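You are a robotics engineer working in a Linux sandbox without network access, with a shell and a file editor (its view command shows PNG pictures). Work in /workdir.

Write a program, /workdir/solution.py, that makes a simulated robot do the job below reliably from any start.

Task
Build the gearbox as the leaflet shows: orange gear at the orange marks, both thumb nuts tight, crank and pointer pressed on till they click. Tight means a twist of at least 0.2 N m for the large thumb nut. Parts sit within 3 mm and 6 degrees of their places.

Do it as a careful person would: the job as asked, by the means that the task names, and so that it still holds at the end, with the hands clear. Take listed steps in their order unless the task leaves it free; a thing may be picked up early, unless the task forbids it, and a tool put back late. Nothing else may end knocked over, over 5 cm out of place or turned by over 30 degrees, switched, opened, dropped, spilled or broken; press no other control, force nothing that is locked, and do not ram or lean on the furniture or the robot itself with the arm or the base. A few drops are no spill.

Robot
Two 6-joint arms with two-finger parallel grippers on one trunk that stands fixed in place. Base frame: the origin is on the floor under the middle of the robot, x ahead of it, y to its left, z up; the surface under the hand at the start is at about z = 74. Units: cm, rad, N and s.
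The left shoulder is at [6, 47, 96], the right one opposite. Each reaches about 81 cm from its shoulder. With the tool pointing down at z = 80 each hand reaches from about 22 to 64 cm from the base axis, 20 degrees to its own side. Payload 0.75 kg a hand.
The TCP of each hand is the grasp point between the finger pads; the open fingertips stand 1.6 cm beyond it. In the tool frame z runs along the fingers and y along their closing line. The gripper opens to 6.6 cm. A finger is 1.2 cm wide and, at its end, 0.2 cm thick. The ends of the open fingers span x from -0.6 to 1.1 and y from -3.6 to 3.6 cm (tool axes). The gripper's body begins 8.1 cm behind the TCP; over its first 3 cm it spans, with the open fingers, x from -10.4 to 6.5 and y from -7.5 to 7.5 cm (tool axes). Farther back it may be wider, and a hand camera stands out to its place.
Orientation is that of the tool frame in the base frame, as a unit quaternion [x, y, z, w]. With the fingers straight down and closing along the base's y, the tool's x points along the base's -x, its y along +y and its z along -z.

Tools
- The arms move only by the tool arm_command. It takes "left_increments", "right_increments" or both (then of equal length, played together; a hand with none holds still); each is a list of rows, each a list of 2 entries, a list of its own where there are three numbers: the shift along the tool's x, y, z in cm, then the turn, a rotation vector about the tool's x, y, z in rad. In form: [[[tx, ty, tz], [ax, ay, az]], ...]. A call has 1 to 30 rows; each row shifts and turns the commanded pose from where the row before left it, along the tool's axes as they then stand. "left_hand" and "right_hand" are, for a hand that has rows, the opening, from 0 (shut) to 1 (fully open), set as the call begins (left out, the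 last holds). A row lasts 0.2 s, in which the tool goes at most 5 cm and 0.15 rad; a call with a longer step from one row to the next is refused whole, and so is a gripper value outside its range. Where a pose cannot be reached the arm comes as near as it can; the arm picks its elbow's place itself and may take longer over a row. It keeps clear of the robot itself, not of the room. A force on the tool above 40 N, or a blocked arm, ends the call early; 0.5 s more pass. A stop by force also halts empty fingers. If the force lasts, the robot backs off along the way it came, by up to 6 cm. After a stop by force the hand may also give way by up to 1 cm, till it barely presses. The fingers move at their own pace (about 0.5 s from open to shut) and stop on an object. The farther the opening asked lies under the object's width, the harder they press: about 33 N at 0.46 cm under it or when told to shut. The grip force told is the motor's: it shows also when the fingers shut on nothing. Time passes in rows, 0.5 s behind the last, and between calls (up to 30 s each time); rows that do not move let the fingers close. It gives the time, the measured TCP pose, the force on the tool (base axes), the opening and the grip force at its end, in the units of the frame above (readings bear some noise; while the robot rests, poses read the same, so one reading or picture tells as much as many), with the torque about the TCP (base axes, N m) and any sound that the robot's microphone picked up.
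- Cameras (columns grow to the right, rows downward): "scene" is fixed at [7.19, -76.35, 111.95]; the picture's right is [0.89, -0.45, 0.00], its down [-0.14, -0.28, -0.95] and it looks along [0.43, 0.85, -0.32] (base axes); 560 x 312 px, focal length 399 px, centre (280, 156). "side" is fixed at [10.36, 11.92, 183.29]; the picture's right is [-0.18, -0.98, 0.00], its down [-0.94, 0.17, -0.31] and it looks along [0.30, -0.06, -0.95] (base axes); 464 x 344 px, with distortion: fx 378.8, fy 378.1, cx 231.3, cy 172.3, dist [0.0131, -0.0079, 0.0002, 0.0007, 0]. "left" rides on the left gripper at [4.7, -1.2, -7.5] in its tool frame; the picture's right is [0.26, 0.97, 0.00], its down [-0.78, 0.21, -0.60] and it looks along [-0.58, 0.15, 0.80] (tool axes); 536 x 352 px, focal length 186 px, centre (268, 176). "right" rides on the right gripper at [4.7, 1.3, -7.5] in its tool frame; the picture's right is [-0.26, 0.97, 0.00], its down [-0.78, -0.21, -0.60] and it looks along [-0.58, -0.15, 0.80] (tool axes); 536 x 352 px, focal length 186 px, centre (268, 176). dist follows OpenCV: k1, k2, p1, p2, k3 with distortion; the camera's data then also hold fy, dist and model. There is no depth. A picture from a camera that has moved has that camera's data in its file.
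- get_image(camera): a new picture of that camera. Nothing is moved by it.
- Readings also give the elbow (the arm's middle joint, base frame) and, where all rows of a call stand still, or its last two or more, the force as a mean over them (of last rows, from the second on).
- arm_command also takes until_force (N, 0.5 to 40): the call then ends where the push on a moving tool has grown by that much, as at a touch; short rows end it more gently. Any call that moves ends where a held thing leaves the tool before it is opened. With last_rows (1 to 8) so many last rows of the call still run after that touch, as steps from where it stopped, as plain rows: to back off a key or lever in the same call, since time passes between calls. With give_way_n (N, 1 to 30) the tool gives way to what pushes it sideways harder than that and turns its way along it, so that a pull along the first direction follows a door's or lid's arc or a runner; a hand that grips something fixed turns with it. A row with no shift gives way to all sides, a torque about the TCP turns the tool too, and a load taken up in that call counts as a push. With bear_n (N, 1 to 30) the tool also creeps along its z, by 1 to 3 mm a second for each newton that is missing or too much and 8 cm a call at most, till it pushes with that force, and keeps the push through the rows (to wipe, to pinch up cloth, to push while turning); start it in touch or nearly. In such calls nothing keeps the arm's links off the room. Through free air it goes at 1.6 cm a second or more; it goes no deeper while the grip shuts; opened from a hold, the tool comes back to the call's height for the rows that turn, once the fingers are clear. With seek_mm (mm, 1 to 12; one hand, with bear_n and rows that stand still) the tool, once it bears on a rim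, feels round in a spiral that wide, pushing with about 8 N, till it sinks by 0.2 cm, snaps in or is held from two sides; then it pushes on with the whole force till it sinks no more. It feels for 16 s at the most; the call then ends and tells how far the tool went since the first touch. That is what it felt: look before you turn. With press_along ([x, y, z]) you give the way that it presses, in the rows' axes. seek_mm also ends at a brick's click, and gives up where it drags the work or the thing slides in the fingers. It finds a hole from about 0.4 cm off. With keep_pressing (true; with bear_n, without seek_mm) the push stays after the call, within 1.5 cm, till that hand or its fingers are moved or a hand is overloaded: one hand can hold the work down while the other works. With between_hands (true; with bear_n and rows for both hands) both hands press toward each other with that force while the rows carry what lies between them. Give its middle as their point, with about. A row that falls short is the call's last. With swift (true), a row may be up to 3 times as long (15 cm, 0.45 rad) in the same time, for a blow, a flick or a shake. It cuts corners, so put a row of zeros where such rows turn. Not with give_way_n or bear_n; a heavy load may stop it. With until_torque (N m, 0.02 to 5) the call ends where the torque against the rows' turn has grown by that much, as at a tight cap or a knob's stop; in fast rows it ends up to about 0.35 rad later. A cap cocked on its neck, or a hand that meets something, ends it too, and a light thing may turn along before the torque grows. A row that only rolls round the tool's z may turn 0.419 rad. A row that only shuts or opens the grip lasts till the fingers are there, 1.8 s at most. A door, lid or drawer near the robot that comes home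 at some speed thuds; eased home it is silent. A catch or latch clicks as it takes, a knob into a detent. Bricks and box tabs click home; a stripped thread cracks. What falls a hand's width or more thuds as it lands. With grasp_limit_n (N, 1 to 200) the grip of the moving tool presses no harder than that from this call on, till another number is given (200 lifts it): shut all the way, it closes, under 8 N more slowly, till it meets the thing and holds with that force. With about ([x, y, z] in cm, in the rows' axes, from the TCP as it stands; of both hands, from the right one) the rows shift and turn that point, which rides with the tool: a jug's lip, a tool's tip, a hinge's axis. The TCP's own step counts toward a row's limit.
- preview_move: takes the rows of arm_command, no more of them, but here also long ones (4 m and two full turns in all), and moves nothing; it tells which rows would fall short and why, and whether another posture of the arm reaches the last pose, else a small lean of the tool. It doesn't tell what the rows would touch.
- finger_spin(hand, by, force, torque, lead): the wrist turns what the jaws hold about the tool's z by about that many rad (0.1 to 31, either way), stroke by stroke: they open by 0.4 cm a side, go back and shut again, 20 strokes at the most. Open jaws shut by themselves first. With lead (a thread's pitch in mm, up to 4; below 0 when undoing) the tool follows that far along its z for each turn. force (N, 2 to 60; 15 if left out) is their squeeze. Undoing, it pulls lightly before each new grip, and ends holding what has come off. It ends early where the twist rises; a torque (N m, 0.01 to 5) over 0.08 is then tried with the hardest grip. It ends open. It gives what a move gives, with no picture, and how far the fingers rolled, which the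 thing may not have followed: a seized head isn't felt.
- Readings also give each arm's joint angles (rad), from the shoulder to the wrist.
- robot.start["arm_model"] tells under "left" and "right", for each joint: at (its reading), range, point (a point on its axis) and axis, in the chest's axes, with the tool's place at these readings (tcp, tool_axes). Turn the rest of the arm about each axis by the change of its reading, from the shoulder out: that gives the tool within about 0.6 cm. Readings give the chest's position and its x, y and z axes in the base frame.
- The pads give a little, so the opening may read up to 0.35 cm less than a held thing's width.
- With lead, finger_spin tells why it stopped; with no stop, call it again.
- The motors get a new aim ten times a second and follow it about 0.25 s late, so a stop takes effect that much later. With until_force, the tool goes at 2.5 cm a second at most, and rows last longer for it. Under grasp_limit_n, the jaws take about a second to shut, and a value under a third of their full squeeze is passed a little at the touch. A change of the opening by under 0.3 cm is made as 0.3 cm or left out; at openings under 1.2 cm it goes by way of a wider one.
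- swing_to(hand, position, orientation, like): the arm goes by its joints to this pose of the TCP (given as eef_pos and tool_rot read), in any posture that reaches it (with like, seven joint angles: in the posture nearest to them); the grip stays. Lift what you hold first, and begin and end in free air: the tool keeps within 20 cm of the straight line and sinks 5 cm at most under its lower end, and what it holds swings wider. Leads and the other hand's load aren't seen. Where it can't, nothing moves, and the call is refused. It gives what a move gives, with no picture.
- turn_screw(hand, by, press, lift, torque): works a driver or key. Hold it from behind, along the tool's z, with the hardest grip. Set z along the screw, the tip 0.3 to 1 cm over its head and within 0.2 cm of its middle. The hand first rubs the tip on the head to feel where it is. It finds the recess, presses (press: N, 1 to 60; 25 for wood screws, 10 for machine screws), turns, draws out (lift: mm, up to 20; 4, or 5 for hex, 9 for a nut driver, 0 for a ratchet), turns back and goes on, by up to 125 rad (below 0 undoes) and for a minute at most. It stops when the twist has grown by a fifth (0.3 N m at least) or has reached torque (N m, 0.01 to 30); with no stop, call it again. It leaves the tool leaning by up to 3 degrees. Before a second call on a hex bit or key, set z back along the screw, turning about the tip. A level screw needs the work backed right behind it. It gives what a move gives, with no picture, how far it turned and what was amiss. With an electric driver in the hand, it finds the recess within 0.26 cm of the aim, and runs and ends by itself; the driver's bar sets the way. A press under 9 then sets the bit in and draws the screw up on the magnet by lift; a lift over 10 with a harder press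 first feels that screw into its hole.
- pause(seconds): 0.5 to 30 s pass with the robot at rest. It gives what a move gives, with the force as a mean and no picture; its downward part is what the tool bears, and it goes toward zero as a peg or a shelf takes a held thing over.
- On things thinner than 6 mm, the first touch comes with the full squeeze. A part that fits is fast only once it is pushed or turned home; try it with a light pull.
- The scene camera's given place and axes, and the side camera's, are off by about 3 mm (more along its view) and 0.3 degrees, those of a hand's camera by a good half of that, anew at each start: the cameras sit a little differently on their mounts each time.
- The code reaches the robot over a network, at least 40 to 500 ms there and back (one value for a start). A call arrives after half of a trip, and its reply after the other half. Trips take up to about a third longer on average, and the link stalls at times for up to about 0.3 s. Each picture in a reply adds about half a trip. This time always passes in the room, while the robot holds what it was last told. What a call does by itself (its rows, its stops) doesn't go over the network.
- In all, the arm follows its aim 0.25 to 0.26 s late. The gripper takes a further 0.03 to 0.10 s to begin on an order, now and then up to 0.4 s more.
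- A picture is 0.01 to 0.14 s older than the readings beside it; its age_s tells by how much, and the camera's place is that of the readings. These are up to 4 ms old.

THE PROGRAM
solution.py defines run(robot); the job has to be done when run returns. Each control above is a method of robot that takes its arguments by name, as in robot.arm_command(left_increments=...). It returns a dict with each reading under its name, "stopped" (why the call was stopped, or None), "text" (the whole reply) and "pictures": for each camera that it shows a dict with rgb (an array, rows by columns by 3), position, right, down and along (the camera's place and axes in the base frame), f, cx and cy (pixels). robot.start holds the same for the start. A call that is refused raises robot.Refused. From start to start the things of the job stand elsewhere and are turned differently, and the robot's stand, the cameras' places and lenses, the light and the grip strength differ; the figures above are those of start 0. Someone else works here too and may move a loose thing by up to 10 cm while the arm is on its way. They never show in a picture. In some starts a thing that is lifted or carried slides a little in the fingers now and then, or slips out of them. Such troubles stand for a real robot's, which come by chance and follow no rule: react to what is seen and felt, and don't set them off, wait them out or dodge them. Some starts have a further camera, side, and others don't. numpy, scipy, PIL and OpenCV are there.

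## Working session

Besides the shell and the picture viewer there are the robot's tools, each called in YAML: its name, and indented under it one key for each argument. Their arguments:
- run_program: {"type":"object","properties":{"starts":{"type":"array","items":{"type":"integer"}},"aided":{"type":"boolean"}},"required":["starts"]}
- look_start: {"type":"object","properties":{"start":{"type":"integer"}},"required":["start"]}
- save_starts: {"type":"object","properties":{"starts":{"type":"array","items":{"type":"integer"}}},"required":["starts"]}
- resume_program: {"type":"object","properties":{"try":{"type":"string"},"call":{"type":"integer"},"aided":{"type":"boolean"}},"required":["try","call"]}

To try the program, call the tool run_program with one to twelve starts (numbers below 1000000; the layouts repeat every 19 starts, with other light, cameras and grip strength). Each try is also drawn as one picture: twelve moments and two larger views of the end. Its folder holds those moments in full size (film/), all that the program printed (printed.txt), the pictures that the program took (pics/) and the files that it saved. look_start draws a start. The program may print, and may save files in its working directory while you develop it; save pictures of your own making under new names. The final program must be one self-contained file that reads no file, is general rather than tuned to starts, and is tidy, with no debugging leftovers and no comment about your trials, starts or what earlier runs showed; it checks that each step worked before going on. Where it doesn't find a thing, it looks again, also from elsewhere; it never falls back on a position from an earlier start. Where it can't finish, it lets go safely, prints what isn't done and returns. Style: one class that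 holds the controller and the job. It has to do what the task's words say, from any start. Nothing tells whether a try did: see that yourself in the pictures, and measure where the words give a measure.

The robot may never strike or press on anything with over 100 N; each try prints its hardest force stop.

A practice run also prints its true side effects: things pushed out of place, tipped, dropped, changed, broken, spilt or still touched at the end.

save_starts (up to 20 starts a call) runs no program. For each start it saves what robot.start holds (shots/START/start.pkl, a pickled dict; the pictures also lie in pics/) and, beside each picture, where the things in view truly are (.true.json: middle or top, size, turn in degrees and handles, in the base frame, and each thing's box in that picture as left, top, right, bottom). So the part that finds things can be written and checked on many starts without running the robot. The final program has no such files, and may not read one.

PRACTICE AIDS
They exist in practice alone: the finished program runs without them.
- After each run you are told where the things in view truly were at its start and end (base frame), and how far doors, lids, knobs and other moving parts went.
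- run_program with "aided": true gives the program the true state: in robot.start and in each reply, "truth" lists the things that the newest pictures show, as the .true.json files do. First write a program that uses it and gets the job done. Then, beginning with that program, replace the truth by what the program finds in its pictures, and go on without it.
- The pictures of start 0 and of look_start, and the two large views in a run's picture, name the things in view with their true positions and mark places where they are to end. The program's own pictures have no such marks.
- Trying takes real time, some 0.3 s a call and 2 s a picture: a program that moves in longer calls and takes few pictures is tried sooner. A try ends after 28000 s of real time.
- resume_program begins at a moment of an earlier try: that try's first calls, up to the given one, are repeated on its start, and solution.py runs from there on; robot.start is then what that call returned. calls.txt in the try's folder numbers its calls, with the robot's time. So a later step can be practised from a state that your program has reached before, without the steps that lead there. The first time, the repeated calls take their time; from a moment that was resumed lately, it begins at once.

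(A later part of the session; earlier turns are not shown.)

```bash
cd /workdir; cat src/h_job.py
```

```text
    # ------------------------------------------------------------ the job

    def offset(self, put):
        """How far a part is from its seat on the base: sideways, in height and in tilt."""
        pose = inverse(self.seat_of(put)) @ self.pose_of(put.part)
        return np.linalg.norm(pose[:2, 3]), pose[2, 3], tilt_of(pose)

    def sits(self, put, slack):
        """Whether a part is down on its seat, within a slack in cm; in doubt it is looked at from another side as well."""
        def near():
            aside, height, tilt = self.offset(put)
            return aside < slack + .05 and height < slack and tilt < min(.1, .03 + slack / 4)
        if not near() and self.height(put) < 1.1 and not put.part.shape.colour == 'dark':
            self.look_again(put.hand, put.part)
            self.confirm(put.part)
        return near()

    def enter(self, put, mouth, depth, tries=3, aside=lambda: np.zeros(3), **options):
        """Brings the held part from above into the mouth of a hole or onto a pin, at a height over its seat."""
        for _ in range(tries):
            self.hover(put, mouth + .35, aside=aside)
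            entered = self.lower(put, mouth - depth, aside=aside(), **options)
            self.may_have_moved(.5)
            self.check_hold(put.hand)
            if entered and self.height(put) < mouth - depth / 2:
                return True
            self.rise(put.hand, mouth + .4 - self.height(put), 2.)
        return False

    def twist_home(self, put):
        """Twists a bearing down its pocket, as long as it sinks."""
        aim, idle = self.carrying_pose(put, 0), 0
        self.move(put.hand, shifted(aim, .38 * UP), 1.5)
        for _ in range(7):
            before = self.height(put)
            self.work(put, aim, .24, .1 * (before > .42) * (1 + idle))
            idle = idle + 1 if before - self.height(put) < .025 else 0
            if self.height(put) < .04 or idle > (self.height(put) > .15):
                break
        self.may_have_moved(.5)
        self.check_hold(put.hand)
        return self.height(put) < .22

    def fit_lower_bearing(self, put):
        self.carry(put, 2.2)
        for _ in range(3):
            self.hover(put, .85)
            if self.twist_home(put):
                break
            self.rise(put.hand, .8, 2.)
        self.let_go(put, [.05, .05, .08, .04, .04, 0])
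        self.rise(put.hand, 1.5)

    def fit_gear(self, put):
        gear, across = put.part, self.pose_of(self.base)[:3, 1]
        aside = 2.2 * across * np.sign(across @ (put.hand.shoulder - self.seat_of(put)[:3, 3]))
        self.carry(put, 3., aside)
        self.hover(put, 2.1, .25, 2, lambda: aside)
        for _ in range(2):
            if self.enter(put, 1.47, .45, wiggle=.09) and self.lower(put, .05, twist=.2, tries=5):
                break
        self.may_have_moved(.5)
        self.check_hold(put.hand)
        if self.height(put) > .9:
            raise Setback(f'the {gear.name} did not go into its bearing')
        self.let_go(put, [.04, .04, .1, .03, .03, .1], np.array([put.seat[0, 3], 0, DECK]))
        self.rise(put.hand, 2.5)

    def fit_sleeve(self, put):
        mouth = STUD_TOP - DECK
        self.carry(put, mouth + 2)
        if not self.enter(put, mouth, .7, wiggle=.09):
            raise Setback('the sleeve did not go over its stud')
        self.lower(put, .6, 1.8, wiggle=.1)
        self.lower(put, .1, wiggle=.1)
        self.may_have_moved(2.)
        if self.offset(put)[0] > .7 or self.height(put) > 2.5:
            raise Setback('the sleeve did not go down its stud')
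        self.let_go(put, np.zeros(6))
        self.assume(put.part, put.seat, [.03, .03, .1, .003, .003, 0], self.base)
        self.rise(put.hand, 4.)

    def fit_bridge(self, put):
        mouth = STUD_TOP - put.seat[2, 3]
        self.carry(put, mouth + 2.)
        if not self.enter(put, mouth, .7, wiggle=.09, twist=.015):
            raise Setback('the bridge did not go over the studs')
        self.lower(put, .05, .5, wiggle=.1, twist=.015)
        self.may_have_moved()
        for gear in self.gears:
            self.may_lean(gear.seat)
        self.check_hold(put.hand)
        self.let_go(put, [.05, .05, .15, .02, .02, .005])
        self.rise(put.hand, 4.)

    def fit_upper_bearing(self, put):
        self.start_on_shaft(put, 12.)
        self.let_go(put, [.08, .08, .08, .03, .03, 0])
        self.rise(put.hand, 1.2)

    def may_lean(self, seat):
        """Allows for the gear under a seat having leant in its lower bearing, and returns it."""
        gear = min(self.gears, key=lambda gear: abs(gear.seat[0, 3] - seat[0, 3]))
        self.loosen(gear, [.02, .02, .02, .015, .015, .05], np.array([seat[0, 3], 0, DECK]))
        return gear

    def start_on_shaft(self, put, most):
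        """Sets the held part on the tip of the shaft under its seat and pushes it on, no harder than the grip can bear."""
        gear = self.may_lean(put.seat)
        tip = lambda: apply(self.pose_of(gear), [0, 0, gear.shape.points[:, 2].max()]) - self.seat_of(put)[:3, 3]
        self.carry(put, tip()[2] + 1.8)
        for _ in range(3):
            self.hover(put, tip()[2] + .3, aside=lambda: tip() * [1, 1, 0])
            mouth = tip()[2]
            self.move(put.hand, self.carrying_pose(put, mouth - .45, tip() * [1, 1, 0]), 1.5)
            self.press(put, mouth - .45 if mouth > 2 else .3, most, .1)
            self.may_have_moved(.5)
            self.may_lean(put.seat)
            self.check_hold(put.hand)
            if self.height(put) < mouth - .15:
                return
            self.lean(put.hand, NO_PUSH)
            self.rise(put.hand, .6, 2.)
        raise Setback(f'the {put.part.name} did not go over the shaft of the {gear.name}')

    def drive_bearing(self, put):
        """Pushes a bearing down its shaft and into its pocket, with a fingertip on either side of the shaft."""
        bearing = put.part
        for attempt in range(5):
            if self.sits(put, .12 + .03 * attempt) if attempt else self.height(put) < .1:
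                return
            plan = self.plan_press(shifted(self.seat_of(put), self.height(put) * UP), .8)
            hand, across = plan.hand, np.cross(plan.like[:, 1], UP)
            high_side = across * np.clip(-4 * self.pose_of(bearing)[:3, 2] @ across, -.4, .4) * (attempt > 0)
            top = lambda: apply(self.pose_of(bearing), [0, 0, .8]) + high_side
            self.reach_over(put, plan, top(), 1.3)
            self.touch(plan, top)
            self.attach(bearing, hand, np.zeros(6))
            self.press(put, .03, 26., .12 + .04 * attempt, 12. + 3 * attempt)
            self.lean(hand, NO_PUSH)
            self.attach(bearing, self.base, [.08, .08, .15, .04, .04, 0])
            self.may_lean(put.seat)
            self.rise(hand, .5)
            self.move(hand, shifted(self.pose_of(hand), .8 * UP), opening=3.6)
            self.expect(hand, bearing)

    def seat_bearing(self, put):
        """Presses a bearing down with both fingertips, on one side of its bore and then the other, until it sits level."""
        bearing = put.part
        for attempt in range(4):
            if self.sits(put, .13 + .03 * attempt) or self.offset(put)[0] > .25 and self.height(put) > .45:
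                return
            plan = self.plan_press(self.seat_of(put), .8)
            across = np.cross(plan.like[:, 1], UP)
            top = lambda side: apply(self.pose_of(bearing), [0, 0, .8]) + .5 * side * across
            first = 1 if self.pose_of(bearing)[:3, 2] @ across < 0 else -1
            self.reach_over(put, plan, top(first), 1.4)
            for side in (first, -first):
                self.tamp(plan, lambda: top(side), [7. + 4 * attempt], .1 + .04 * attempt)
                self.loosen(bearing, [.03, .03, .1, .04, .04, 0])
            self.move(plan.hand, shifted(self.pose_of(plan.hand), .8 * UP), opening=3.6)
            self.expect(plan.hand, bearing)

    def fit_nut(self, put):
        mouth = STUD_TOP - put.seat[2, 3]
        self.carry(put, mouth + 1.8)
        if not self.enter(put, mouth, .6, wiggle=.08):
            raise Setback('the thumb nut did not go over its stud')
        self.let_go(put, np.zeros(6))
        self.assume(put.part, shifted(put.seat, .8 * UP), [.08, .08, .25, .004, .004, 0], self.base)
        self.rise(put.hand, 2.5)

    def tighten(self, put):
        """Turns a nut down stroke by stroke until it resists, then on in short steps with the hardest grip."""
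        nut, seat = put.part, frame(put.seat[:3, 3])
        plan = self.plan_strokes(nut, seat)
        put.hand = hand = plan.hand
        opening, idle, resisted = plan.grip.width + 1.1, [.07], 0

        def at(angle, height=.15):
            middle = np.r_[nut.pose[:2, 3], seat[2, 3] + height - THREAD * angle]
            return self.pose_of(self.base) @ frame(middle, about_z(-plan.first - angle)) @ plan.grip.frame

        def arc(start, end, step):
            angles = np.linspace(start, end, int(abs(end - start) / step) + 2)[1:]
            return joints_for(hand.shoulder, np.array([at(angle) for angle in angles]), STRETCH + .6)[0]

        for stroke in range(int(70 / plan.sweep)):
            if not stroke or not hand.synced:
                self.travel(hand, at(0, 2.5), opening)
            self.may_have_moved(.5)
            self.loosen(nut, [.02, .02, .08, 0, 0, 0])
            self.expect(hand, nut)
            if not self.arrived(hand, lambda: at(0), FINGERTIP, [.2, .2, .2]):
                self.steer(hand, lambda: at(0), FINGERTIP, [.2, .2, .2], 3)
            self.shut_on(hand, nut, plan.grip.width)
            twists = []
            if resisted % 2:
                for angle in np.arange(1, 6) * .08:
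                    self.follow(hand, arc(angle - .08, angle, .04), push=-3 * UP)
                    twists.append(hand.twist - np.median(idle))
                    if twists[-1] > .5:
                        break
                resisted += 1
            elif self.follow(hand, arc(0, plan.sweep, .135), push=-1.5 * UP, until_torque=.15):
                angle, resisted = plan.sweep, 0
                idle.append(hand.twist)
                nut.pose = shifted(nut.pose, -UP * min(THREAD * angle, max(0, self.height(put))))
            else:
                resisted += 1
            self.set_jaws(hand, opening)
            if twists and (np.mean(twists[-4:]) > TIGHT + .02 or resisted == 6):
                self.doubts += ['a thumb nut resists, but the fingers slip on it early'] * (resisted == 6)
                self.rise(hand, 3.)
                self.expect(hand, nut)
                return
            if hand.synced:
                self.follow(hand, arc(angle, 0, .14))
        raise Setback('the thumb nut did not get tight')

    def fit_cap(self, put):
        most = 18. if tilt_of(self.pose_of(put.hand) @ frame(rot=DOWN)) < .6 else 8.
        self.start_on_shaft(put, 8.)
        self.press(put, -.4, most)
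        self.may_have_moved(.5)
        self.check_hold(put.hand)
        self.let_go(put, [.05, .05, .08, .03, .03, .1])
        self.rise(put.hand, 2.5)

    def click_home(self, put):
        """Presses the crank or the pointer down with the shut fingers until it clicks."""
        cap = put.part
        for attempt in range(3):
            if self.clicked and self.sits(put, .24 + .03 * attempt):
                return
            plan = self.plan_press(shifted(self.seat_of(put), .4 * UP), 1.6)
            top = lambda: apply(self.pose_of(cap), [0, 0, 1.6])
            self.reach_over(put, plan, top(), 0)
            self.tamp(plan, top, [12.] if self.clicked else np.arange(10., 27 + 4 * attempt, 4), .05 * attempt)
            self.loosen(cap, [.03, .03, .3, .03, .03, .1])
            self.move(plan.hand, shifted(self.pose_of(plan.hand), 2 * UP))
            self.set_jaws(plan.hand, 3.6)
            self.expect(plan.hand, cap)
        if not self.clicked:
            self.doubts.append(f'the {cap.name} was not heard to click')

    def pick_up(self, parts, seat):
        """Takes one of the parts so that it can be put on a seat, with stops on the table where that needs another grip."""
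        for _ in range(8):
            self.find_lost()
            for shift in (0, 1, -1):
                if all(part.pose is None or part.seat is not None for part in parts):
                    self.survey(shift)
            loose = [part for part in parts if part.pose is not None and part.seat is None]
            if not loose:
                raise Unfinished(f'no {parts[0].name} was found')
            targets = lambda: np.array([self.pose_of(self.base) @ spun(seat, angle) for angle in self.spins(parts[0])])
            loose.sort(key=lambda part: np.linalg.norm((self.pose_of(part) - targets()[0])[:3, 3]))
            plans = ((part, self.plan(part, shifted_all(targets(), .2))) for part in loose)
            part, plan = next((pair for pair in plans if pair[1]), (loose[0], None))
            if plan is None:
                self.tumble(part)
                continue
            self.take(part, plan)
            put = self.aim_at(plan.hand, shifted_all(targets(), .2), self.base) if plan.final else None
            if put:
                put.seat = shifted(put.seat, -.2 * UP)
                return put
            self.set_down(plan.hand, None if plan.final else plan.targets)
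            self.expect(plan.hand, part)
        raise Setback(f'no good grip was found on the {parts[0].name}')

    def spins(self, part):
        return (0, np.pi) if part is self.bridge else np.arange(24) * np.pi / 12

    def stayed_on_seat(self, put):
        """Looks afresh whether a part that was last known over its seat is on that seat's axis, at whatever height."""
        part, place = put.part, self.seat_of(put)[:3, 3]
        last = part.last if part.pose is None else self.pose_of(part)[:3, 3]
        if last is None or np.linalg.norm((last - place)[:2]) > (3 if part.pose is None else 1.2):
            return False
        spins, seen = ROUND if part.shape.symmetry == 1 else [0], 0
        for side in SIDES:
            part.pose = part.pose if seen else None
            view = self.view_of(put.hand, self.seat_of(put)[:3, 3], 19., *side)
            if not seen:
                self.assume(part, put.seat, [.15, .15, .2, .06, .06, .1], self.base)
                self.refit(view, part, [shifted(spun(put.seat, angle), height * UP) for angle in spins for height in np.arange(0, 3, .25)])
                self.correct(view, [part], 7)
            seen = seen + 1 if (part.support or 0) > .5 else 0
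            if seen == 2:
                part.last = None
                return True
        self.lose(part)
        return False

    def free_hands(self):
        for hand in self.hands:
            if hand.held:
                self.set_down(hand)

    def fit(self, step):
        """Puts one of the step's parts on its seat and checks that it sits there, in several attempts if need be."""
        put, self.takes = None, []
        for attempt in range(8):
            self.shunned = list(self.takes)
            try:
                self.free_hands()
                pressable = lambda: step.finish and self.offset(put)[0] < step.catch + .05 * attempt
                if not (put and self.stayed_on_seat(put) and (pressable() or self.sits(put, step.slack))):
                    put, self.clicked = self.pick_up(step.parts, step.seat), False
                    step.insert(put)
                    self.expect(put.hand, put.part)
                if step.finish and self.offset(put)[0] < .9:
                    step.finish(put)
                if self.sits(put, step.slack):
                    put.part.seat = step.seat
                    return
                print(f'The {put.part.name} does not sit right; trying again.')
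            except Setback as setback:
                print(f'Setback: {setback}; trying again.')
        raise Unfinished(f'the {step.parts[0].name} could not be fitted')

    def steps(self):
        """The steps in the leaflet's order. A part that is within its step's catch of the seat's axis is not taken off again."""
        def step(parts, along, height, insert, finish=None, catch=.8, slack=.3):
            return Record(parts=parts, seat=frame([along, 0, height]), insert=insert, finish=finish, catch=catch, slack=slack)
        return ([step(self.bearings, x, 1.65, self.fit_lower_bearing, self.seat_bearing, .2) for x in POCKETS]
                + [step([gear], x, 1., self.fit_gear, slack=.4) for x, gear in zip(POCKETS, self.gears)]
                + [step(self.sleeves, x, DECK, self.fit_sleeve) for x in STUDS]
                + [step([self.bridge], 0, 7.13, self.fit_bridge)]
                + [step(self.bearings, x, 7.63, self.fit_upper_bearing, self.drive_bearing) for x in POCKETS]
                + [step(self.nuts, x, 8.13, self.fit_nut, self.tighten) for x in STUDS]
                + [step([cap], x, 9.15, self.fit_cap, self.click_home) for cap, x in ((self.pointer, 6.), (self.crank, -6.))])

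    def withdraw(self):
        """Lets go of what the hands still hold, on the table if that can be done, and takes them clear."""
        for hand in self.hands:
            try:
                if hand.held:
                    self.set_down(hand)
            except (Setback, Unfinished):
                hand.held = None
                self.set_jaws(hand, WIDEST)
        for hand in self.hands:
            self.park(hand)

    def build(self):
        left = self.steps()
        try:
            self.get_ready()
            while left:
                self.fit(left[0])
                left.pop(0)
            print('The gearbox is built.', *(f'In doubt: {doubt}.' for doubt in self.doubts))
        except (Unfinished, self.robot.Refused) as trouble:
            print(f'Stopped: {trouble}. Still to be fitted: {", ".join(step.parts[0].name for step in left)}.')
        self.withdraw()


def run(robot):
    GearboxBuilder(robot).build()
```

```bash
cd /workdir; cat src/g_hand.py; cat src/d_motion.py
```

```text
    # ------------------------------------------------------------ handling

    def dropped(self, hand):
        part, hand.held = hand.held, None
        self.lose(part)
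        raise Setback(f'the {part.name} slipped out of the fingers')

    def may_slide(self, hand, amount=1.):
        """Allows for the held part having slid and swivelled between the fingertips."""
        self.loosen(hand.held, amount * np.array([.06, .02, .06, .008, .035, .015]), FINGERTIP - .5 * UP)

    def may_have_moved(self, amount=1.):
        """Allows for the base having been pushed along the table."""
        self.loosen(self.base, amount * np.array([.1, .1, 0, 0, 0, .01]))

    def check_hold(self, hand, amount=1.):
        """Looks at the held part, and finds it anew if it has slid or swivelled far between the fingertips."""
        part = hand.held
        if hand.opening < .4:
            self.dropped(hand)
        self.may_slide(hand, amount)
        view = self.look(hand)
        if unseen(part, .6):
            down = -self.pose_of(hand)[2, :3] * [1, 0, 1]
            self.refit(view, part, [shifted(turned(part.pose, [0, angle, 0], FINGERTIP - .5 * UP), slide * down)
                                    for slide in (0, .3, -.3) for angle in np.r_[0, np.arange(-.8, .81, .16 / part.shape.radius ** .5)]])
            self.may_slide(hand, 2.)
            self.correct(view, [part], 10)

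    def arrived(self, hand, goal, point, tolerance):
        """Whether a point that rides on the tool is within a tolerance (x, y, z) of where goal() has it."""
        return np.linalg.norm((apply(goal(), point) - apply(self.pose_of(hand), point)) / tolerance) < 1

    def steer(self, hand, goal, point, tolerance, tries=4, looks=True):
        for _ in range(tries):
            self.move(hand, goal(), 4., free=True)
            if looks:
                self.check_hold(hand, .3) if hand.held else self.look(hand)
            if self.arrived(hand, goal, point, tolerance):
                return

    def grasp_pose(self, part, plan):
        like = plan.take[:3, :3] if part.shape.symmetry == 0 else None
        poses = [tool_for(pose, inverse(plan.grip.frame), like) for pose in self.alike(part, self.pose_of(part))[:2]]
        return max(poses[:max(1, part.shape.symmetry)], key=lambda pose: np.trace(pose[:3, :3].T @ plan.take[:3, :3]))

    def expect(self, hand, part):
        self.look(hand)
        self.confirm(part)

    def confirm(self, part):
        """Gives up a part that the last picture didn't show where it was, and those of its kind that went with it."""
        if unseen(part) and not (part.shape.colour == 'dark' and part.parent is self.base):
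            for other in self.parts:
                if other.shape is part.shape and other.seat is None and unseen(other):
                    self.lose(other)
            raise Setback(f'the {part.name} is not where it was')

    def shut_on(self, hand, part, width):
        self.set_jaws(hand, 0)
        if not width - .6 < hand.opening < width + .3:
            self.set_jaws(hand, min(WIDEST, max(width, hand.opening) + 1.1))
            self.rise(hand, 3.)
            self.lose(part)
            raise Setback(f'the fingers missed the {part.name}')

    def grasp(self, part, plan):
        hand, width = plan.hand, plan.grip.width
        above = lambda height: lambda: shifted(self.grasp_pose(part, plan), height * UP)
        self.takes.append(plan.take[:3, :3])
        self.travel(hand, above(5)(), min(WIDEST, width + (2. if part.shape.teeth else 1.1)))
        self.loosen(part, [.2, .2, .05, .02, .02, .02])
        self.expect(hand, part)
        self.steer(hand, above(2 if part.shape.teeth else 1.3), FINGERTIP, [.25, .25, .5])
        self.steer(hand, above(0), FINGERTIP, [.13, .13, .09], looks=False)
        self.expect(hand, part)
        if not self.arrived(hand, above(0), FINGERTIP, [.17, .17, .12]):
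            self.steer(hand, above(0), FINGERTIP, [.13, .13, .09], looks=False)
        if not self.arrived(hand, above(0), FINGERTIP, [.6, .6, .45]):
            raise Setback(f'the fingers did not get to the {part.name}')
        self.shut_on(hand, part, width)
        hand.held, part.seat = part, None
        self.attach(part, hand, [.04, .12, .04, .015, .02, .02])

    def take(self, part, plan):
        self.grasp(part, plan)
        hand, start = plan.hand, self.pose_of(plan.hand)
        self.rise(hand, 2.5, 3.)
        if self.pose_of(hand)[2, 3] < start[2, 3] + 1.2:
            self.move(hand, start)
            self.let_go(Record(hand=hand, part=part, parent=None), [.1, .1, .1, .04, .04, .04])
            self.may_have_moved(2.)
            raise Setback(f'the {part.name} is stuck')
        self.check_hold(hand)

    def aim_at(self, hand, targets, parent=None):
        """Chooses among the targets, which ride with a parent, and returns how the held part is to be put there."""
        target = self.plan_put(hand, targets)[1]
        if target is None:
            return None
        return Record(hand=hand, part=hand.held, parent=parent, like=(target @ inverse(hand.held.pose))[:3, :3],
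                      seat=target if parent is None else inverse(self.pose_of(parent)) @ target)

    def seat_of(self, put):
        return put.seat if put.parent is None else self.pose_of(put.parent) @ put.seat

    def carrying_pose(self, put, height, aside=np.zeros(3)):
        target = shifted(self.seat_of(put), height * UP + aside)
        return tool_for(target, put.part.pose, put.like if put.part.shape.symmetry == 0 else None)

    def height(self, put):
        return (self.pose_of(put.part) - self.seat_of(put))[2, 3]

    def carry(self, put, height, aside=np.zeros(3)):
        for _ in range(2):
            self.travel(put.hand, self.carrying_pose(put, height, aside))
            self.may_have_moved()
            self.check_hold(put.hand)
            if put.parent is None or not self.base_moved(put.hand):
                return
        self.travel(put.hand, self.carrying_pose(put, height, aside))

    def hover(self, put, height, tolerance=.08, tries=4, aside=lambda: np.zeros(3)):
        goal = lambda: self.carrying_pose(put, height, aside())
        self.steer(put.hand, goal, put.part.pose[:3, 3], [tolerance, tolerance, .2], tries)

    def work(self, put, aim, twist, wiggle, force=2., turns=2):
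        """Twists the hand and what it holds to and fro and leads them round a small circle, under a push."""
        hand, count = put.hand, 8 * turns
        start = shifted(aim, UP * ((self.pose_of(hand) - aim)[2, 3] - .04))
        middle, poses = apply(start, hand.held.pose[:3, 3] if hand.held else FINGERTIP), []
        for row in range(1, count + 2):
            phase, size = min(row, count) * np.pi / 4, wiggle * min(1, row / 4, max(0, count - row) / 3)
            poses.append(shifted(turned(start, twist * math.sin(phase) * UP, middle), size * np.array([math.cos(phase), math.sin(phase), 0])))
        path = joints_for(hand.shoulder, np.array(poses), STRETCH + .6)[0]
        hand.push = -force * UP
        return self.follow(hand, path, push=hand.push)

    def lower(self, put, height, stride=.3, twist=0., wiggle=0., tries=3, aside=np.zeros(3)):
        """Lowers the held part to a height over its seat, working it loose where it sticks. False if it stays stuck."""
        aim, level, stalls = self.carrying_pose(put, 0, aside), self.height(put), []
        while True:
            level = max(height, level - stride)
            self.move(put.hand, shifted(aim, level * UP), max(1.5, 2 * stride))
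            lag = self.height(put) - level
            if lag > .2 or lag > .1 and put.hand.force[2] > 4:
                if len(stalls) == tries or len(stalls) > 1 and stalls[-2] < min(.45, self.height(put) + .08):
                    return False
                stalls.append(self.height(put))
                self.work(put, aim, twist, wiggle * len(stalls))
                level = self.height(put)
            elif level == height:
                return True

    def press(self, put, height, most, wiggle=0., force=4.):
        """Pushes the held part straight down to a height over its seat or to a click, as hard as it takes up to the most."""
        hand, rot, stuck, drift = put.hand, self.pose_of(put.hand)[:3, :3], 0, np.zeros(3)
        for _ in range(24):
            before = self.height(put)
            level = max(height - .08, before - .3)
            aim = frame(self.seat_of(put)[:3, 3] + level * UP + drift - rot @ put.part.pose[:3, 3], rot)
            if not self.move(hand, aim, 2., push=-force * UP):
                return
            if wiggle and before - self.height(put) < .1 and not self.work(put, aim, 0, wiggle, force, 1):
                return
            sunk = before - self.height(put)
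            if not hand.held:
                self.loosen(put.part, [.04, .04, .02, .01, .01, .01])
                self.may_have_moved(.2)
                self.look(hand)
                if unseen(put.part, .3):
                    return
            if self.height(put) > .35:
                drift = np.clip(drift + (self.seat_of(put) - self.pose_of(put.part))[:3, 3] * [.5, .5, 0], -.35, .35)
            stuck = stuck + 1 if sunk < .05 and force >= most else 0
            if self.height(put) < height + .17 * (sunk < .05 and force > 18) or stuck > 1 or self.clicked:
                return
            force = np.clip(force + (3.5 if sunk < .05 else np.clip((before - sunk - level) / self.give(hand), -8, 3.5)), 3, most)

    def touching(self, plan, place, height=0.):
        """The tool pose with the lowest corners of the fingertips at a height over a place."""
        corner = FINGERTIP + [np.clip(-3.5 * plan.like[2, 0], -TIP_HALF, TIP_HALF), 0, 0]
        return frame(place + height * UP - plan.like @ corner, plan.like)

    def reach_over(self, put, plan, place, opening):
        """Brings the fingertips over a place on a part."""
        put.hand = plan.hand
        goal, now = self.touching(plan, place, 1.), self.pose_of(plan.hand)
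        if plan.hand.synced and np.linalg.norm(goal[:3, 3] - now[:3, 3]) < 3 and np.abs(goal - now)[:3, :3].max() < .3:
            self.move(plan.hand, goal, opening=opening)
        else:
            self.travel(plan.hand, goal, opening)
        self.expect(plan.hand, put.part)

    def touch(self, plan, place):
        """Sets the fingertips on a place, and returns the tool's pose for that."""
        self.steer(plan.hand, lambda: self.touching(plan, place(), .3), FINGERTIP, [.11, .11, .3], 3)
        aim = self.touching(plan, place())
        self.move(plan.hand, aim, 2., push=-2 * UP)
        return aim

    def tamp(self, plan, place, forces, wiggle=0.):
        """Presses with the fingertips on a place, with one force after the other until something clicks."""
        hand, aim = plan.hand, self.touch(plan, place)
        for force in forces:
            if not self.lean(hand, -force * UP) or not self.work(plan, aim, 0, wiggle, force, 1) or self.clicked:
                break
        self.lean(hand, NO_PUSH)
        self.rise(hand, .5)
        self.may_have_moved(.5)

    def let_go(self, put, sigmas, about=None):
        hand = put.hand
        self.attach(put.part, put.parent, np.zeros(6))
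        self.loosen(put.part, sigmas, about)
        hand.held = None
        if hand.push[2] < -4:
            self.lean(hand, -3 * UP, 3)
        self.set_jaws(hand, min(WIDEST, hand.opening + 1.))

    def set_down(self, hand, targets=None):
        """Sets the held part down on the bare table, at one of the targets if that can be done."""
        put = None if targets is None else self.aim_at(hand, shifted_all(targets, .1))
        if put is None:
            put = self.aim_at(hand, shifted_all(np.vstack(self.stopovers(hand.held)), .1))
        if put is None:
            raise Unfinished(f'there is no place to set the {hand.held.name} down')
        self.carry(put, 2.)
        self.hover(put, .6, .3, 2)
        self.lower(put, -.5, .25, tries=0)
        self.let_go(put, [.1, .1, .1, .04, .04, .04])
        self.rise(hand, 4.)

    def tumble(self, part):
        """Turns a part that cannot be fitted as it lies toward upright, and lets it topple on the bare table."""
        plan = self.plan_tumble(part)
        if plan is None:
            raise Unfinished(f'the {part.name} cannot be taken as it lies')
        self.take(part, plan)
        rots = [leaning(heading, .88 if plan.grip.tilt <= 0 else -.7) @ part.pose[:3, :3] for heading in ROUND[::3]]
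        places = self.free_places(part, rots)
        self.set_down(plan.hand, [pose for pose in places if 25 < np.linalg.norm(pose[:2, 3] - plan.hand.shoulder[:2]) < 46] or places)
        self.lose(part)

    # ------------------------------------------------------------ moving

    def call(self, tool, **arguments):
        self.reply = getattr(self.robot, tool)(**arguments)
        for hand in self.hands:
            self.read(hand, self.reply)
        self.clicked |= any(sound in str(self.reply.get('heard')) for sound in ('click', 'snap'))
        return self.reply

    def sync(self, hand):
        """Sets the commanded pose outright, in free air, so that it is known again."""
        try:
            reply = self.call('swing_to', hand=hand.name, position=hand.command[:3, 3].tolist(),
                              orientation=Rotation.from_matrix(hand.command[:3, :3]).as_quat().tolist(),
                              like=list(self.reply[f'{hand.name}_joint angles']))
            hand.synced = not reply['stopped']
        except self.robot.Refused:
            hand.synced = False

    def send(self, hand, poses, opening=None, **options):
        """Plays the poses as the hand's commands, in rows rounded as the robot takes them. True if all were played."""
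        rows = []
        for pose in poses:
            step = inverse(hand.command) @ pose
            count = int(max(np.linalg.norm(step[:3, 3]) / 4.8, np.linalg.norm(turn_vector(step[:3, :3])) / .145)) + 1
            for left in range(count, 0, -1):
                step = inverse(hand.command) @ pose
                shift, vector = (step[:3, 3] / left).round(2), (turn_vector(step[:3, :3]) / left).round(4)
                rows.append([shift.tolist(), vector.tolist()])
                hand.command = hand.command @ frame(shift, turn(vector))
        if opening is not None:
            options[f'{hand.name}_hand'] = min(1., opening / WIDEST)
        hand.parked = False
        for first in range(0, len(rows), 30):
            reply = self.call('arm_command', **{f'{hand.name}_increments': rows[first:first + 30]}, **options)
            if reply['stopped'] or 'out of reach' in reply['text']:
                hand.command = links(hand.shoulder, hand.joints - sag(hand.shoulder, hand.joints, NO_PUSH))[0]
                hand.synced = False
                if hand.held and 'left the tool' in (reply['stopped'] or ''):
                    self.dropped(hand)
                return False
        return True

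    def follow(self, hand, path, opening=None, push=NO_PUSH, free=False, **options):
        """Leads the joints along true joint angles, each command ahead by its joint's sag and friction.

        The fingertips' push (N) changes to the new one on the way.
        From moves through free air, what the model of the joints misses is learnt, and a command gone astray is noticed.
        """
        path = np.array(path) - hand.error[:6] - hand.error[6:]
        mark, way = hand.joints - sag(hand.shoulder, hand.joints, hand.push), np.zeros(6)
        poses = [] if opening is None else [hand.command]
        for row, q in enumerate(path):
            bend = sag(hand.shoulder, q, hand.push + (push - hand.push) * (row + 1) / len(path))
            aim = q - bend
            moved = np.abs(aim - mark) > 7e-4
            way[moved], mark[moved] = np.sign(aim - mark)[moved], aim[moved]
            poses.append(links(hand.shoulder, aim - hand.bias + way * (FRICTION + LOAD_FRICTION * np.abs(bend)))[0])
        done = self.send(hand, poses, opening, **options)
        if done and free and hand.synced and not hand.push.any():
            hand.bias += .06 * np.clip(hand.joints - path[-1], -.005, .005) * np.abs(way)
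            miss = inverse(links(hand.shoulder, path[-1])[0]) @ links(hand.shoulder, hand.joints)[0]
            hand.synced = np.linalg.norm(miss[:3, 3]) < .8 and np.linalg.norm(turn_vector(miss[:3, :3])) < .028
        hand.push = push * done
        return done

    def lean(self, hand, push, rows=4):
        """Changes the fingertips' push where they are."""
        return self.follow(hand, [hand.joints + hand.error[:6] + hand.error[6:]] * rows, push=push)

    def give(self, hand):
        """How far the fingertips yield to a push on something below them, in cm for each newton."""
        bent = [links(hand.shoulder, hand.joints + sag(hand.shoulder, hand.joints, push))[0] for push in (-UP, NO_PUSH)]
        return apply(bent[0], FINGERTIP)[2] - apply(bent[1], FINGERTIP)[2]

    def line(self, hand, start, goal, speed, about=np.zeros(3)):
        """Joint angles, one set a row, that take a point on the tool straight from one pose to another."""
        vector = turn_vector(goal[:3, :3] @ start[:3, :3].T)
        first, last = apply(start, about), apply(goal, about)
        count = int(max(np.linalg.norm(last - first), 18 * np.linalg.norm(vector)) / (.2 * speed) * 1.3) + 2
        poses = []
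        for share in np.sin(np.arange(1, count + 1) / count * np.pi / 2):
            rot = turn(vector * share) @ start[:3, :3]
            poses.append(frame(first + share * (last - first) - rot @ about, rot))
        return list(joints_for(hand.shoulder, np.array(poses), STRETCH + .6)[0])

    def move(self, hand, goal, speed=5., **options):
        return self.follow(hand, self.line(hand, self.pose_of(hand), goal, speed), **options)

    def rise(self, hand, height, speed=4.):
        return self.move(hand, shifted(self.pose_of(hand), height * UP), speed)

    def set_jaws(self, hand, opening, **options):
        self.send(hand, [hand.command], opening, **options)

    def clear_pose(self, hand, pose):
        """The pose, raised over all that stands on the table and drawn back from the leaflet."""
        points = np.vstack([FINGERTIP] + [part.points for part in HAND_BODY[:3]])
        if hand.held:
            points = np.vstack([points, apply(hand.held.pose, hand.held.shape.points)])
        floor = TABLE + (12.8 if self.pointer.seat is None else 15.)
        pose = shifted(pose, UP * max(0, floor - apply(pose, points)[:, 2].min()))
        if self.leaflet is not None:
            along, up, out = apply(inverse(self.leaflet) @ pose, points).T
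            beside = np.maximum(np.abs(along) - LEAFLET[0] / 2 - 2, 0) + np.maximum(up - LEAFLET[1] - 2, 0)
            pose = shifted(pose, self.leaflet[:3, 2] * max(0, (3 - 2 * beside - out).max()))
        return pose

    def travel(self, hand, goal, opening=None, tries=2):
        """Goes up, across and down to the goal, with the other arm out of the way."""
        for other in self.hands:
            if other is not hand and not other.parked and abs(goal[1, 3]) < 40:
                self.park(other)
        start = self.pose_of(hand)
        top, end = self.clear_pose(hand, start), self.clear_pose(hand, goal)
        path = self.line(hand, start, shifted(start, UP * (top[2, 3] - start[2, 3])), 12.) if top[2, 3] > start[2, 3] + .1 else []
        if path and (not hand.synced or opening is not None and abs(opening - hand.opening) > .5):
            if not self.follow(hand, path):
                return False
            path = []
        if not hand.synced:
            self.sync(hand)
        first, last = (joints_for(hand.shoulder, pose, STRETCH)[0] for pose in (top, end))
        count = int(np.max(np.abs(last - first) / [.06, .07, .09, .11, .11, .13]) * 1.2) + 2
        for share in np.arange(1, count + 1) / count:
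            pose = links(hand.shoulder, first + (last - first) * (share - .4 * np.sin(2 * np.pi * share) / np.pi))[0]
            path.append(joints_for(hand.shoulder, self.clear_pose(hand, pose), STRETCH)[0])
        done = self.follow(hand, path + self.line(hand, end, goal, 10.), opening, free=True)
        return done if hand.synced or not done or tries == 1 else self.travel(hand, goal, opening, tries - 1)

    def park(self, hand):
        hand.parked = self.travel(hand, frame([hand.shoulder[0] + 24, hand.side * 44, TABLE + 24], leaning(-.15 * hand.side, 0)))

    def viewing(self, hand, target, distance, heading=0., tilt=0.):
        """A tool pose that has the target in the clear part of the picture, from a heading beside the arm's own."""
        x, y = (target - hand.shoulder)[:2]
        poses, leans = [], np.arange(-.45, .95, .05)
        for lean in leans:
            rot = leaning(math.atan2(y, x) + heading * hand.side, lean)
            sight = rot @ hand.camera.pose[:3, :3] @ [0, -.4, .92]
            poses.append(frame(target - distance * sight - rot @ hand.camera.pose[:3, 3], rot))
        q, reach = joints_for(hand.shoulder, np.array(poses))
        awkward = np.maximum(np.abs(reach - 44) - 13, 0) + 20 * np.maximum(q[:, 4] - 2, 0)
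        return poses[np.argmin(awkward + np.abs(leans - tilt))]
```

```bash
cd /workdir; cat src/c_core.py
```

```text
# ---------------------------------------------------------------- the controller

JOINT_OFFSET = np.array([.015, .012, .014, .04, .022, .05])
JOINT_WANDER = np.array([.002, .002, .003, .006, .005, .006])
NO_PUSH = np.zeros(3)
REGRIP = 2.5
AREA = np.array([[17, -62], [90, 82]])
GRID = np.mgrid[AREA[0, 0]:AREA[1, 0], AREA[0, 1]:AREA[1, 1], TABLE:TABLE + 1].reshape(3, -1).T
BASE_SHIFTS = np.array([frame([.4 * x, .4 * y, 0], about_z(.03 * angle)) for x, y, angle in product((0, -1, 1, -2, 2), repeat=3)])
BRIDGE_SHIFTS = np.array([frame([x, 0, 0]) for x in np.r_[0, np.arange(-3, 3.1, .3)]])
SIDES = ((.7, .3), (-.3, .3), (.2, 0), (1.1, .5))


def unseen(part, level=.4):
    """Whether the last picture should have shown a part and didn't."""
    return part.support is not None and part.support < level


def tool_for(target, held, like=None):
    """The tool pose that brings a part held so to the target; with like, the part may spin to keep the tool so."""
    if like is None:
        return target @ inverse(held)
    rot = aligning(like @ held[:3, 2], target[:3, 2]) @ like
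    return frame(target[:3, 3] - rot @ held[:3, 3], rot)


def cheapest_way(cost):
    """The cost and the (grip, place) pairs of the cheapest way from place 0 to place 1, in up to four grips."""
    reached, steps, best = np.r_[0, np.full(cost.shape[1] - 1, np.inf)], [], (np.inf, [])
    for count in range(4):
        taken = reached + cost
        put = taken.min(1)[:, None] + cost + REGRIP * (count > 0)
        steps.append((taken.argmin(1), put.argmin(0)))
        reached = put.min(0)
        if reached[1] < best[0]:
            way, place = [], 1
            for source, by in reversed(steps):
                way = [(by[place], source[by[place]]), (by[place], place)] + way
                place = source[by[place]]
            best = reached[1], way
        reached[:2] = np.inf
    return best


def apart(found, distance):
    """Those of the findings that don't lie near an earlier one."""
    return [one for k, one in enumerate(found) if all(np.linalg.norm((one.centre - other.centre)[:2]) > distance for other in found[:k])]


class Setback(Exception):
    """Something went wrong that another attempt may put right."""


class Unfinished(Exception):
    """A step could not be done."""


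class GearboxBuilder:
    """Builds the gearbox with two soft arms.

    One Kalman filter holds the poses of all parts, the errors of the joints and the mounts of the hand cameras.
    Every picture corrects it by the parts' outlines, and every move is aimed with it.
    """

    def __init__(self, robot):
        self.robot = robot
        self.cov = np.zeros((0, 0))
        self.things = []
        self.hands = [self.new_hand(name) for name in ('left', 'right')]
        self.base = self.new_part('base', base_shape())
        bearing, sleeve, nut = bearing_shape(), sleeve_shape(), nut_shape()
        self.gears = [self.new_part(f'{colour} gear', gear_shape(colour, *more)) for colour, *more in (
            ('orange', 10, 1.68, 9.3, False), ('blue', 22, 1.74, 7.7, True),
            ('yellow', 22, 2.74, 7.7, True), ('green', 22, 3.74, 9.3, False))]
        self.pointer = self.new_part('pointer', pointer_shape())
        self.crank = self.new_part('crank', crank_shape())
        self.sleeves = [self.new_part('sleeve', sleeve) for _ in STUDS]
        self.bridge = self.new_part('bridge', bridge_shape())
        self.nuts = [self.new_part('thumb nut', nut) for _ in STUDS]
        self.bearings = [self.new_part('bearing', bearing) for _ in range(8)]
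        self.parts = [thing for thing in self.things if thing.shape]
        self.leaflet = None
        self.wood, self.paper = np.zeros((2, len(GRID)))
        self.reply = robot.start
        self.clicked = False
        self.takes, self.shunned, self.doubts = [], [], []

    # ------------------------------------------------------------ what is known

    def new_thing(self, name, sigmas, **more):
        at = slice(len(self.cov), len(self.cov) + len(sigmas))
        self.cov = block_diag(self.cov, np.diag(np.square(sigmas)))
        self.things.append(Record(**{'name': name, 'at': at, 'parent': None, 'pose': None, 'shape': None, **more}))
        return self.things[-1]

    def new_part(self, name, kind):
        return self.new_thing(name, np.zeros(6), shape=kind, seat=None, support=None, last=None)

    def new_hand(self, name):
        start = self.robot.start
        shoulder = np.add(start['arm_model'][name]['point'][1], np.round(start['chest position'], 1))
        hand = self.new_thing(name, np.r_[JOINT_OFFSET, JOINT_WANDER], shoulder=shoulder, side=np.sign(shoulder[1]),
                              error=np.zeros(12), held=None, joints=None, gain=np.ones(3), bias=np.zeros(6), push=NO_PUSH, synced=False, parked=False)
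        self.read(hand, start)
        hand.command = links(shoulder, hand.joints)[0]
        picture = start['pictures'][name]
        axes = Rotation.from_matrix(np.array([picture[key] for key in ('right', 'down', 'along')]).T).as_matrix()
        hand.camera = self.new_thing('camera', [.15, .15, .2, .004, .004, .004], parent=hand,
                                     pose=inverse(hand.command) @ frame(picture['position'], axes))
        return hand

    def read(self, hand, reply):
        pose = frame(reply[f'{hand.name}_eef_pos'], Rotation.from_quat(reply[f'{hand.name}_tool_rot']).as_matrix())
        self.set_joints(hand, joints_for(hand.shoulder, pose)[0])
        hand.opening = reply[f'{hand.name}_opening']
        hand.force = np.array(reply.get(f'{hand.name}_mean force', reply[f'{hand.name}_wrist_force']))
        hand.twist = reply[f'{hand.name}_torque'][2]

    def set_joints(self, hand, joints):
        """The joints' passing errors fade as the arm moves on."""
        if hand.joints is not None:
            kept = math.exp(-np.linalg.norm(joints - hand.joints))
            at = slice(hand.at.start + 6, hand.at.stop)
            hand.error[6:] *= kept
            self.cov[at] *= kept
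            self.cov[:, at] *= kept
            self.cov[at, at] += np.diag(JOINT_WANDER ** 2 * (1 - kept ** 2))
        hand.joints = joints

    def pose_of(self, thing):
        if hasattr(thing, 'joints'):
            return links(thing.shoulder, thing.joints + thing.error[:6] + thing.error[6:])[0]
        return thing.pose if thing.parent is None else self.pose_of(thing.parent) @ thing.pose

    def jacobian(self, thing):
        """The twist of a thing about the origin for a change of each number in the filter."""
        if thing is None:
            return np.zeros((6, len(self.cov)))
        out = self.jacobian(thing.parent)
        if hasattr(thing, 'joints'):
            _, points, axes = links(thing.shoulder, thing.joints + thing.error[:6] + thing.error[6:])
            out[:, thing.at] = np.tile(np.c_[np.cross(points, axes), axes].T, 2)
        elif thing.at is not None:
            axes = np.eye(3) if thing.parent is None else self.pose_of(thing.parent)[:3, :3]
            out[:, thing.at] = lever(self.pose_of(thing)[:3, 3], axes)
        return out

    def change(self, step):
        for thing in self.things:
            part = step[thing.at]
            if hasattr(thing, 'joints'):
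                thing.error += part
            elif thing.pose is not None and part.any():
                thing.pose = frame(thing.pose[:3, 3] + part[:3], turn(part[3:]) @ thing.pose[:3, :3])

    def loosen(self, thing, sigmas, about=None):
        """Allows for a thing having shifted, and turned about a point, by about so much, in its parent's frame."""
        spread = lever(np.zeros(3) if about is None else about - thing.pose[:3, 3], np.eye(3)) * sigmas
        self.cov[thing.at, thing.at] += spread @ spread.T

    def assume(self, thing, pose, sigmas, parent=None):
        """Forgets what was known of a thing and takes it to be at a pose in its parent's frame."""
        thing.pose, thing.parent = pose, parent
        self.cov[thing.at] = self.cov[:, thing.at] = 0
        self.loosen(thing, sigmas)

    def attach(self, thing, parent, sigmas):
        """From now on the thing rides with this parent."""
        pose = self.pose_of(thing)
        carrier = np.eye(4) if parent is None else self.pose_of(parent)
        rows = np.linalg.solve(lever(pose[:3, 3], carrier[:3, :3]), self.jacobian(thing) - self.jacobian(parent))
        self.cov[thing.at] = rows @ self.cov
        self.cov[:, thing.at] = self.cov @ rows.T
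        thing.pose, thing.parent = inverse(carrier) @ pose, parent
        self.loosen(thing, sigmas)

    def pin(self, thing, other, pose, sigmas, axes):
        """Takes as measured that a thing stands to another as it would at this pose; the sigmas are in the given axes."""
        now = self.pose_of(thing)
        rows = np.linalg.solve(lever(now[:3, 3], axes), self.jacobian(thing) - self.jacobian(other))
        miss = np.r_[(pose - now)[:3, 3] @ axes, turn_vector(pose[:3, :3] @ now[:3, :3].T) @ axes]
        gain = self.cov @ rows.T @ np.linalg.inv(rows @ self.cov @ rows.T + np.diag(np.square(sigmas)))
        self.change(gain @ miss)
        self.cov -= gain @ rows @ self.cov

    # ------------------------------------------------------------ seeing

    def photograph(self, hand):
        picture = self.robot.get_image(camera=hand.name)['pictures'][hand.name]
        rgb = picture['rgb'][:int(picture['cy'] + .4 * picture['f'])]
        gain = wood_gain(rgb)
        if gain is not None:
            hand.gain = gain
        view = Record(hand=hand, joints=hand.joints, camera=self.pose_of(hand.camera), rgb=(rgb * hand.gain).astype(np.float32),
                      f=picture['f'], centre=np.array([picture['cx'], picture['cy']]) - .5)
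        view.maps = colour_maps(view.rgb)
        view.masks = colour_masks(view)
        covered = np.zeros(rgb.shape[:2], np.uint8)
        for part in finger(-1, hand.opening) + finger(1, hand.opening):
            fill(covered, hull(view, apply(inverse(hand.camera.pose), part.points))[1])
        view.free = 255 - cv2.dilate(covered, np.ones((7, 7), np.uint8))
        return view

    def in_view(self, view, farthest=45.):
        to_camera = inverse(view.camera)
        found = []
        for part in self.parts:
            if part.pose is not None:
                centre = apply(to_camera @ self.pose_of(part), part.shape.centre)
                if -part.shape.radius < centre[2] and np.linalg.norm(centre) < farthest + part.shape.radius:
                    pixels = project(view, apply(to_camera @ self.pose_of(part), part.shape.points))
                    if (pixels.max(0) > 0).all() and (pixels.min(0) < view.free.shape[::-1]).all():
                        found.append(part)
        return found

    def visible_outline(self, view, thing, others):
        camera, pose = self.pose_of(view.hand.camera), self.pose_of(thing)
        samples = outline(view, thing.shape.edges, inverse(camera) @ pose)
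        points, eye = apply(pose, samples.points), camera[:3, 3]
        rays = (points - eye) / np.linalg.norm(points - eye, axis=1)[:, None]
        keep = np.ones(len(points), bool)
        for other in others:
            to_other = inverse(self.pose_of(other))
            toward = apply(inverse(to_other), other.shape.centre) - eye
            near = toward @ toward - (rays @ toward) ** 2 < (other.shape.radius + .3) ** 2
            solids = [part for part in other.shape.bulk if other is not thing or part.colour is None]
            if near.any() and (other is not thing or thing is self.base):
                keep[near] &= ~hidden(solids, apply(to_other, eye), apply(to_other, points[near]), .12)
        return select(samples, keep)

    def match_teeth(self, view, gear):
        """Spins a gear's model so that its teeth lie where the picture has them."""
        teeth = gear.shape.teeth
        angles = np.arange(8 * teeth.count) * np.pi / (4 * teeth.count)
        points = np.c_[ring(teeth.radius, count=len(angles)), np.full(len(angles), teeth.level)]
        pixels = project(view, apply(inverse(self.pose_of(view.hand.camera)) @ self.pose_of(gear), points))[None]
        free = (pick(view.free, pixels)[0] > 200) & (pixels[0] > 0).all(1)
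        level = pick(view.maps[gear.shape.colour], pixels)[0]
        level = (level - sum(np.roll(level, k) for k in range(-4, 4)) / 8) * free
        wave = level @ np.exp(1j * teeth.count * angles)
        if abs(wave) > 2:
            gear.pose = spun(gear.pose, np.angle(wave) / teeth.count)
            axis = gear.pose[:3, 2]
            self.cov[gear.at, gear.at][3:, 3:] += np.outer(axis, axis) * (.5 / teeth.count) ** 2

    def edge_rows(self, view, thing, samples, share, farthest=24):
        """How far the picture's edges lie from a thing's outline, and how a twist of the thing moves that."""
        camera = self.pose_of(view.hand.camera)
        points = apply(self.pose_of(thing), samples.points)
        seen = apply(inverse(camera), points)
        slope = np.c_[samples.normals, -(samples.normals * seen[:, :2]).sum(1) / seen[:, 2]]
        slope = view.f / seen[:, 2:] * slope @ camera[:3, :3].T
        rows = np.c_[slope, np.cross(points, slope)]
        relative = self.jacobian(thing) - self.jacobian(view.hand.camera)
        spread = np.sqrt(np.maximum(((rows @ (relative @ self.cov @ relative.T)) * rows).sum(1), 0))
        reach = int(max(3, share * min(2.5 * np.percentile(spread, 80), farthest)))
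        found, clear = find_edges(view, project(view, seen), samples.normals, samples.colours, reach)
        return Record(rows=rows, relative=relative, found=found, clear=clear > .14, sigmas=samples.sigmas, reach=reach)

    def correct(self, view, things, farthest=24):
        """Fits the things' outlines to the picture; each thing's support tells how much of its outline was found."""
        others, total, samples, gain = self.in_view(view), np.zeros(len(self.cov)), {}, None
        for thing in things:
            thing.support = None
        for stage, share in enumerate((1, .5, .25, .1, 0)):
            fits = []
            for thing in things:
                if stage in (0, 2):
                    if thing.shape.teeth:
                        self.match_teeth(view, thing)
                    samples[id(thing)] = self.visible_outline(view, thing, others)
                if len(samples[id(thing)].points) >= (40 if thing is self.base else 14):
                    fit = self.edge_rows(view, thing, samples[id(thing)], share, farthest)
                    if stage >= 3:
                        thing.support = np.mean(fit.clear & (np.abs(fit.found) < 1.2 + .3 * fit.sigmas))
                    if stage < 3 or thing.support > .4:
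                        fits.append(fit)
            step, gain = self.solve(fits, total)
            self.change(step)
            total += step
        if gain is not None:
            self.cov -= gain @ self.cov
            self.cov = (self.cov + self.cov.T) / 2
        view.camera = self.pose_of(view.hand.camera)

    def solve(self, fits, total):
        """One robust step of the filter, given how far it has gone from its prior, and the filter's gain."""
        if not fits:
            return -total, None
        relative = np.vstack([fit.relative for fit in fits])
        spread = self.cov @ relative.T
        step = np.zeros(len(total))
        for _ in range(3):
            weights, pulls = [], []
            for fit in fits:
                scale = fit.sigmas * max(.6, fit.reach / 4)
                miss = (fit.found - fit.rows @ (fit.relative @ step)) / scale
                weight = fit.clear / scale ** 2 / (1 + miss ** 2) / max(1, len(scale) / 30)
                swell = fit.rows.T @ weight / (weight.sum() + 1 / .25 ** 2)
                weights.append(fit.rows.T @ (fit.rows * weight[:, None]) - np.outer(swell, fit.rows.T @ weight))
                pulls.append(fit.rows.T @ (weight * fit.found) - swell * (weight @ fit.found))
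            weight = block_diag(*weights)
            blend = spread @ np.linalg.inv(np.eye(len(weight)) + weight @ relative @ spread)
            step = blend @ (np.concatenate(pulls) + weight @ relative @ total) - total
        return step, blend @ weight @ relative

    def fit_mount(self, view):
        """Finds from the fingertips in the picture how the camera sits on the hand."""
        hand = view.hand
        tips = Record(parent=hand, pose=np.eye(4), at=None)
        total, free = np.zeros(len(self.cov)), view.free
        view.free = np.full_like(free, 255)
        for share in (1.3, .7, .4, .2, 0):
            samples = outline(view, [finger(side, hand.opening)[0] for side in (-1, 1)], inverse(hand.camera.pose))
            step, gain = self.solve([self.edge_rows(view, tips, select(samples, samples.points[:, 2] > -.8), share)], total)
            self.change(step)
            total += step
        self.cov -= gain @ self.cov
        view.free = free

    def refit(self, view, part, poses, margin=0.):
        """Starts the fit of a part's outline from the likeliest of some poses. True if that beats the first by a margin."""
        others, scores = self.in_view(view), []
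        for part.pose in poses:
            scores.append(outline_match(view, self.visible_outline(view, part, others), inverse(view.camera) @ self.pose_of(part), 7))
        best = np.argmax(scores) if max(scores) > scores[0] + margin else 0
        part.pose = poses[best]
        return best > 0

    def look(self, hand):
        """Corrects the filter by a new picture; the base and the bridge are sought farther off where they fit badly."""
        view = self.photograph(hand)
        self.cov[hand.at, hand.at][6:, 6:] += np.diag(np.square(.25 * JOINT_WANDER))
        for part in self.parts:
            part.support = None
        self.correct(view, self.in_view(view, 32.))
        for part, level, shifts, sigmas in ((self.base, .45, BASE_SHIFTS, [.2, .2, 0, 0, 0, .02]),
                                            (self.bridge, .7, BRIDGE_SHIFTS, [.2, .2, .2, 0, 0, .02])):
            if part.seat is None and unseen(part, level) and self.refit(view, part, part.pose @ shifts, .1):
                self.loosen(part, sigmas)
                self.correct(view, self.in_view(view, 32.))
        return view
```

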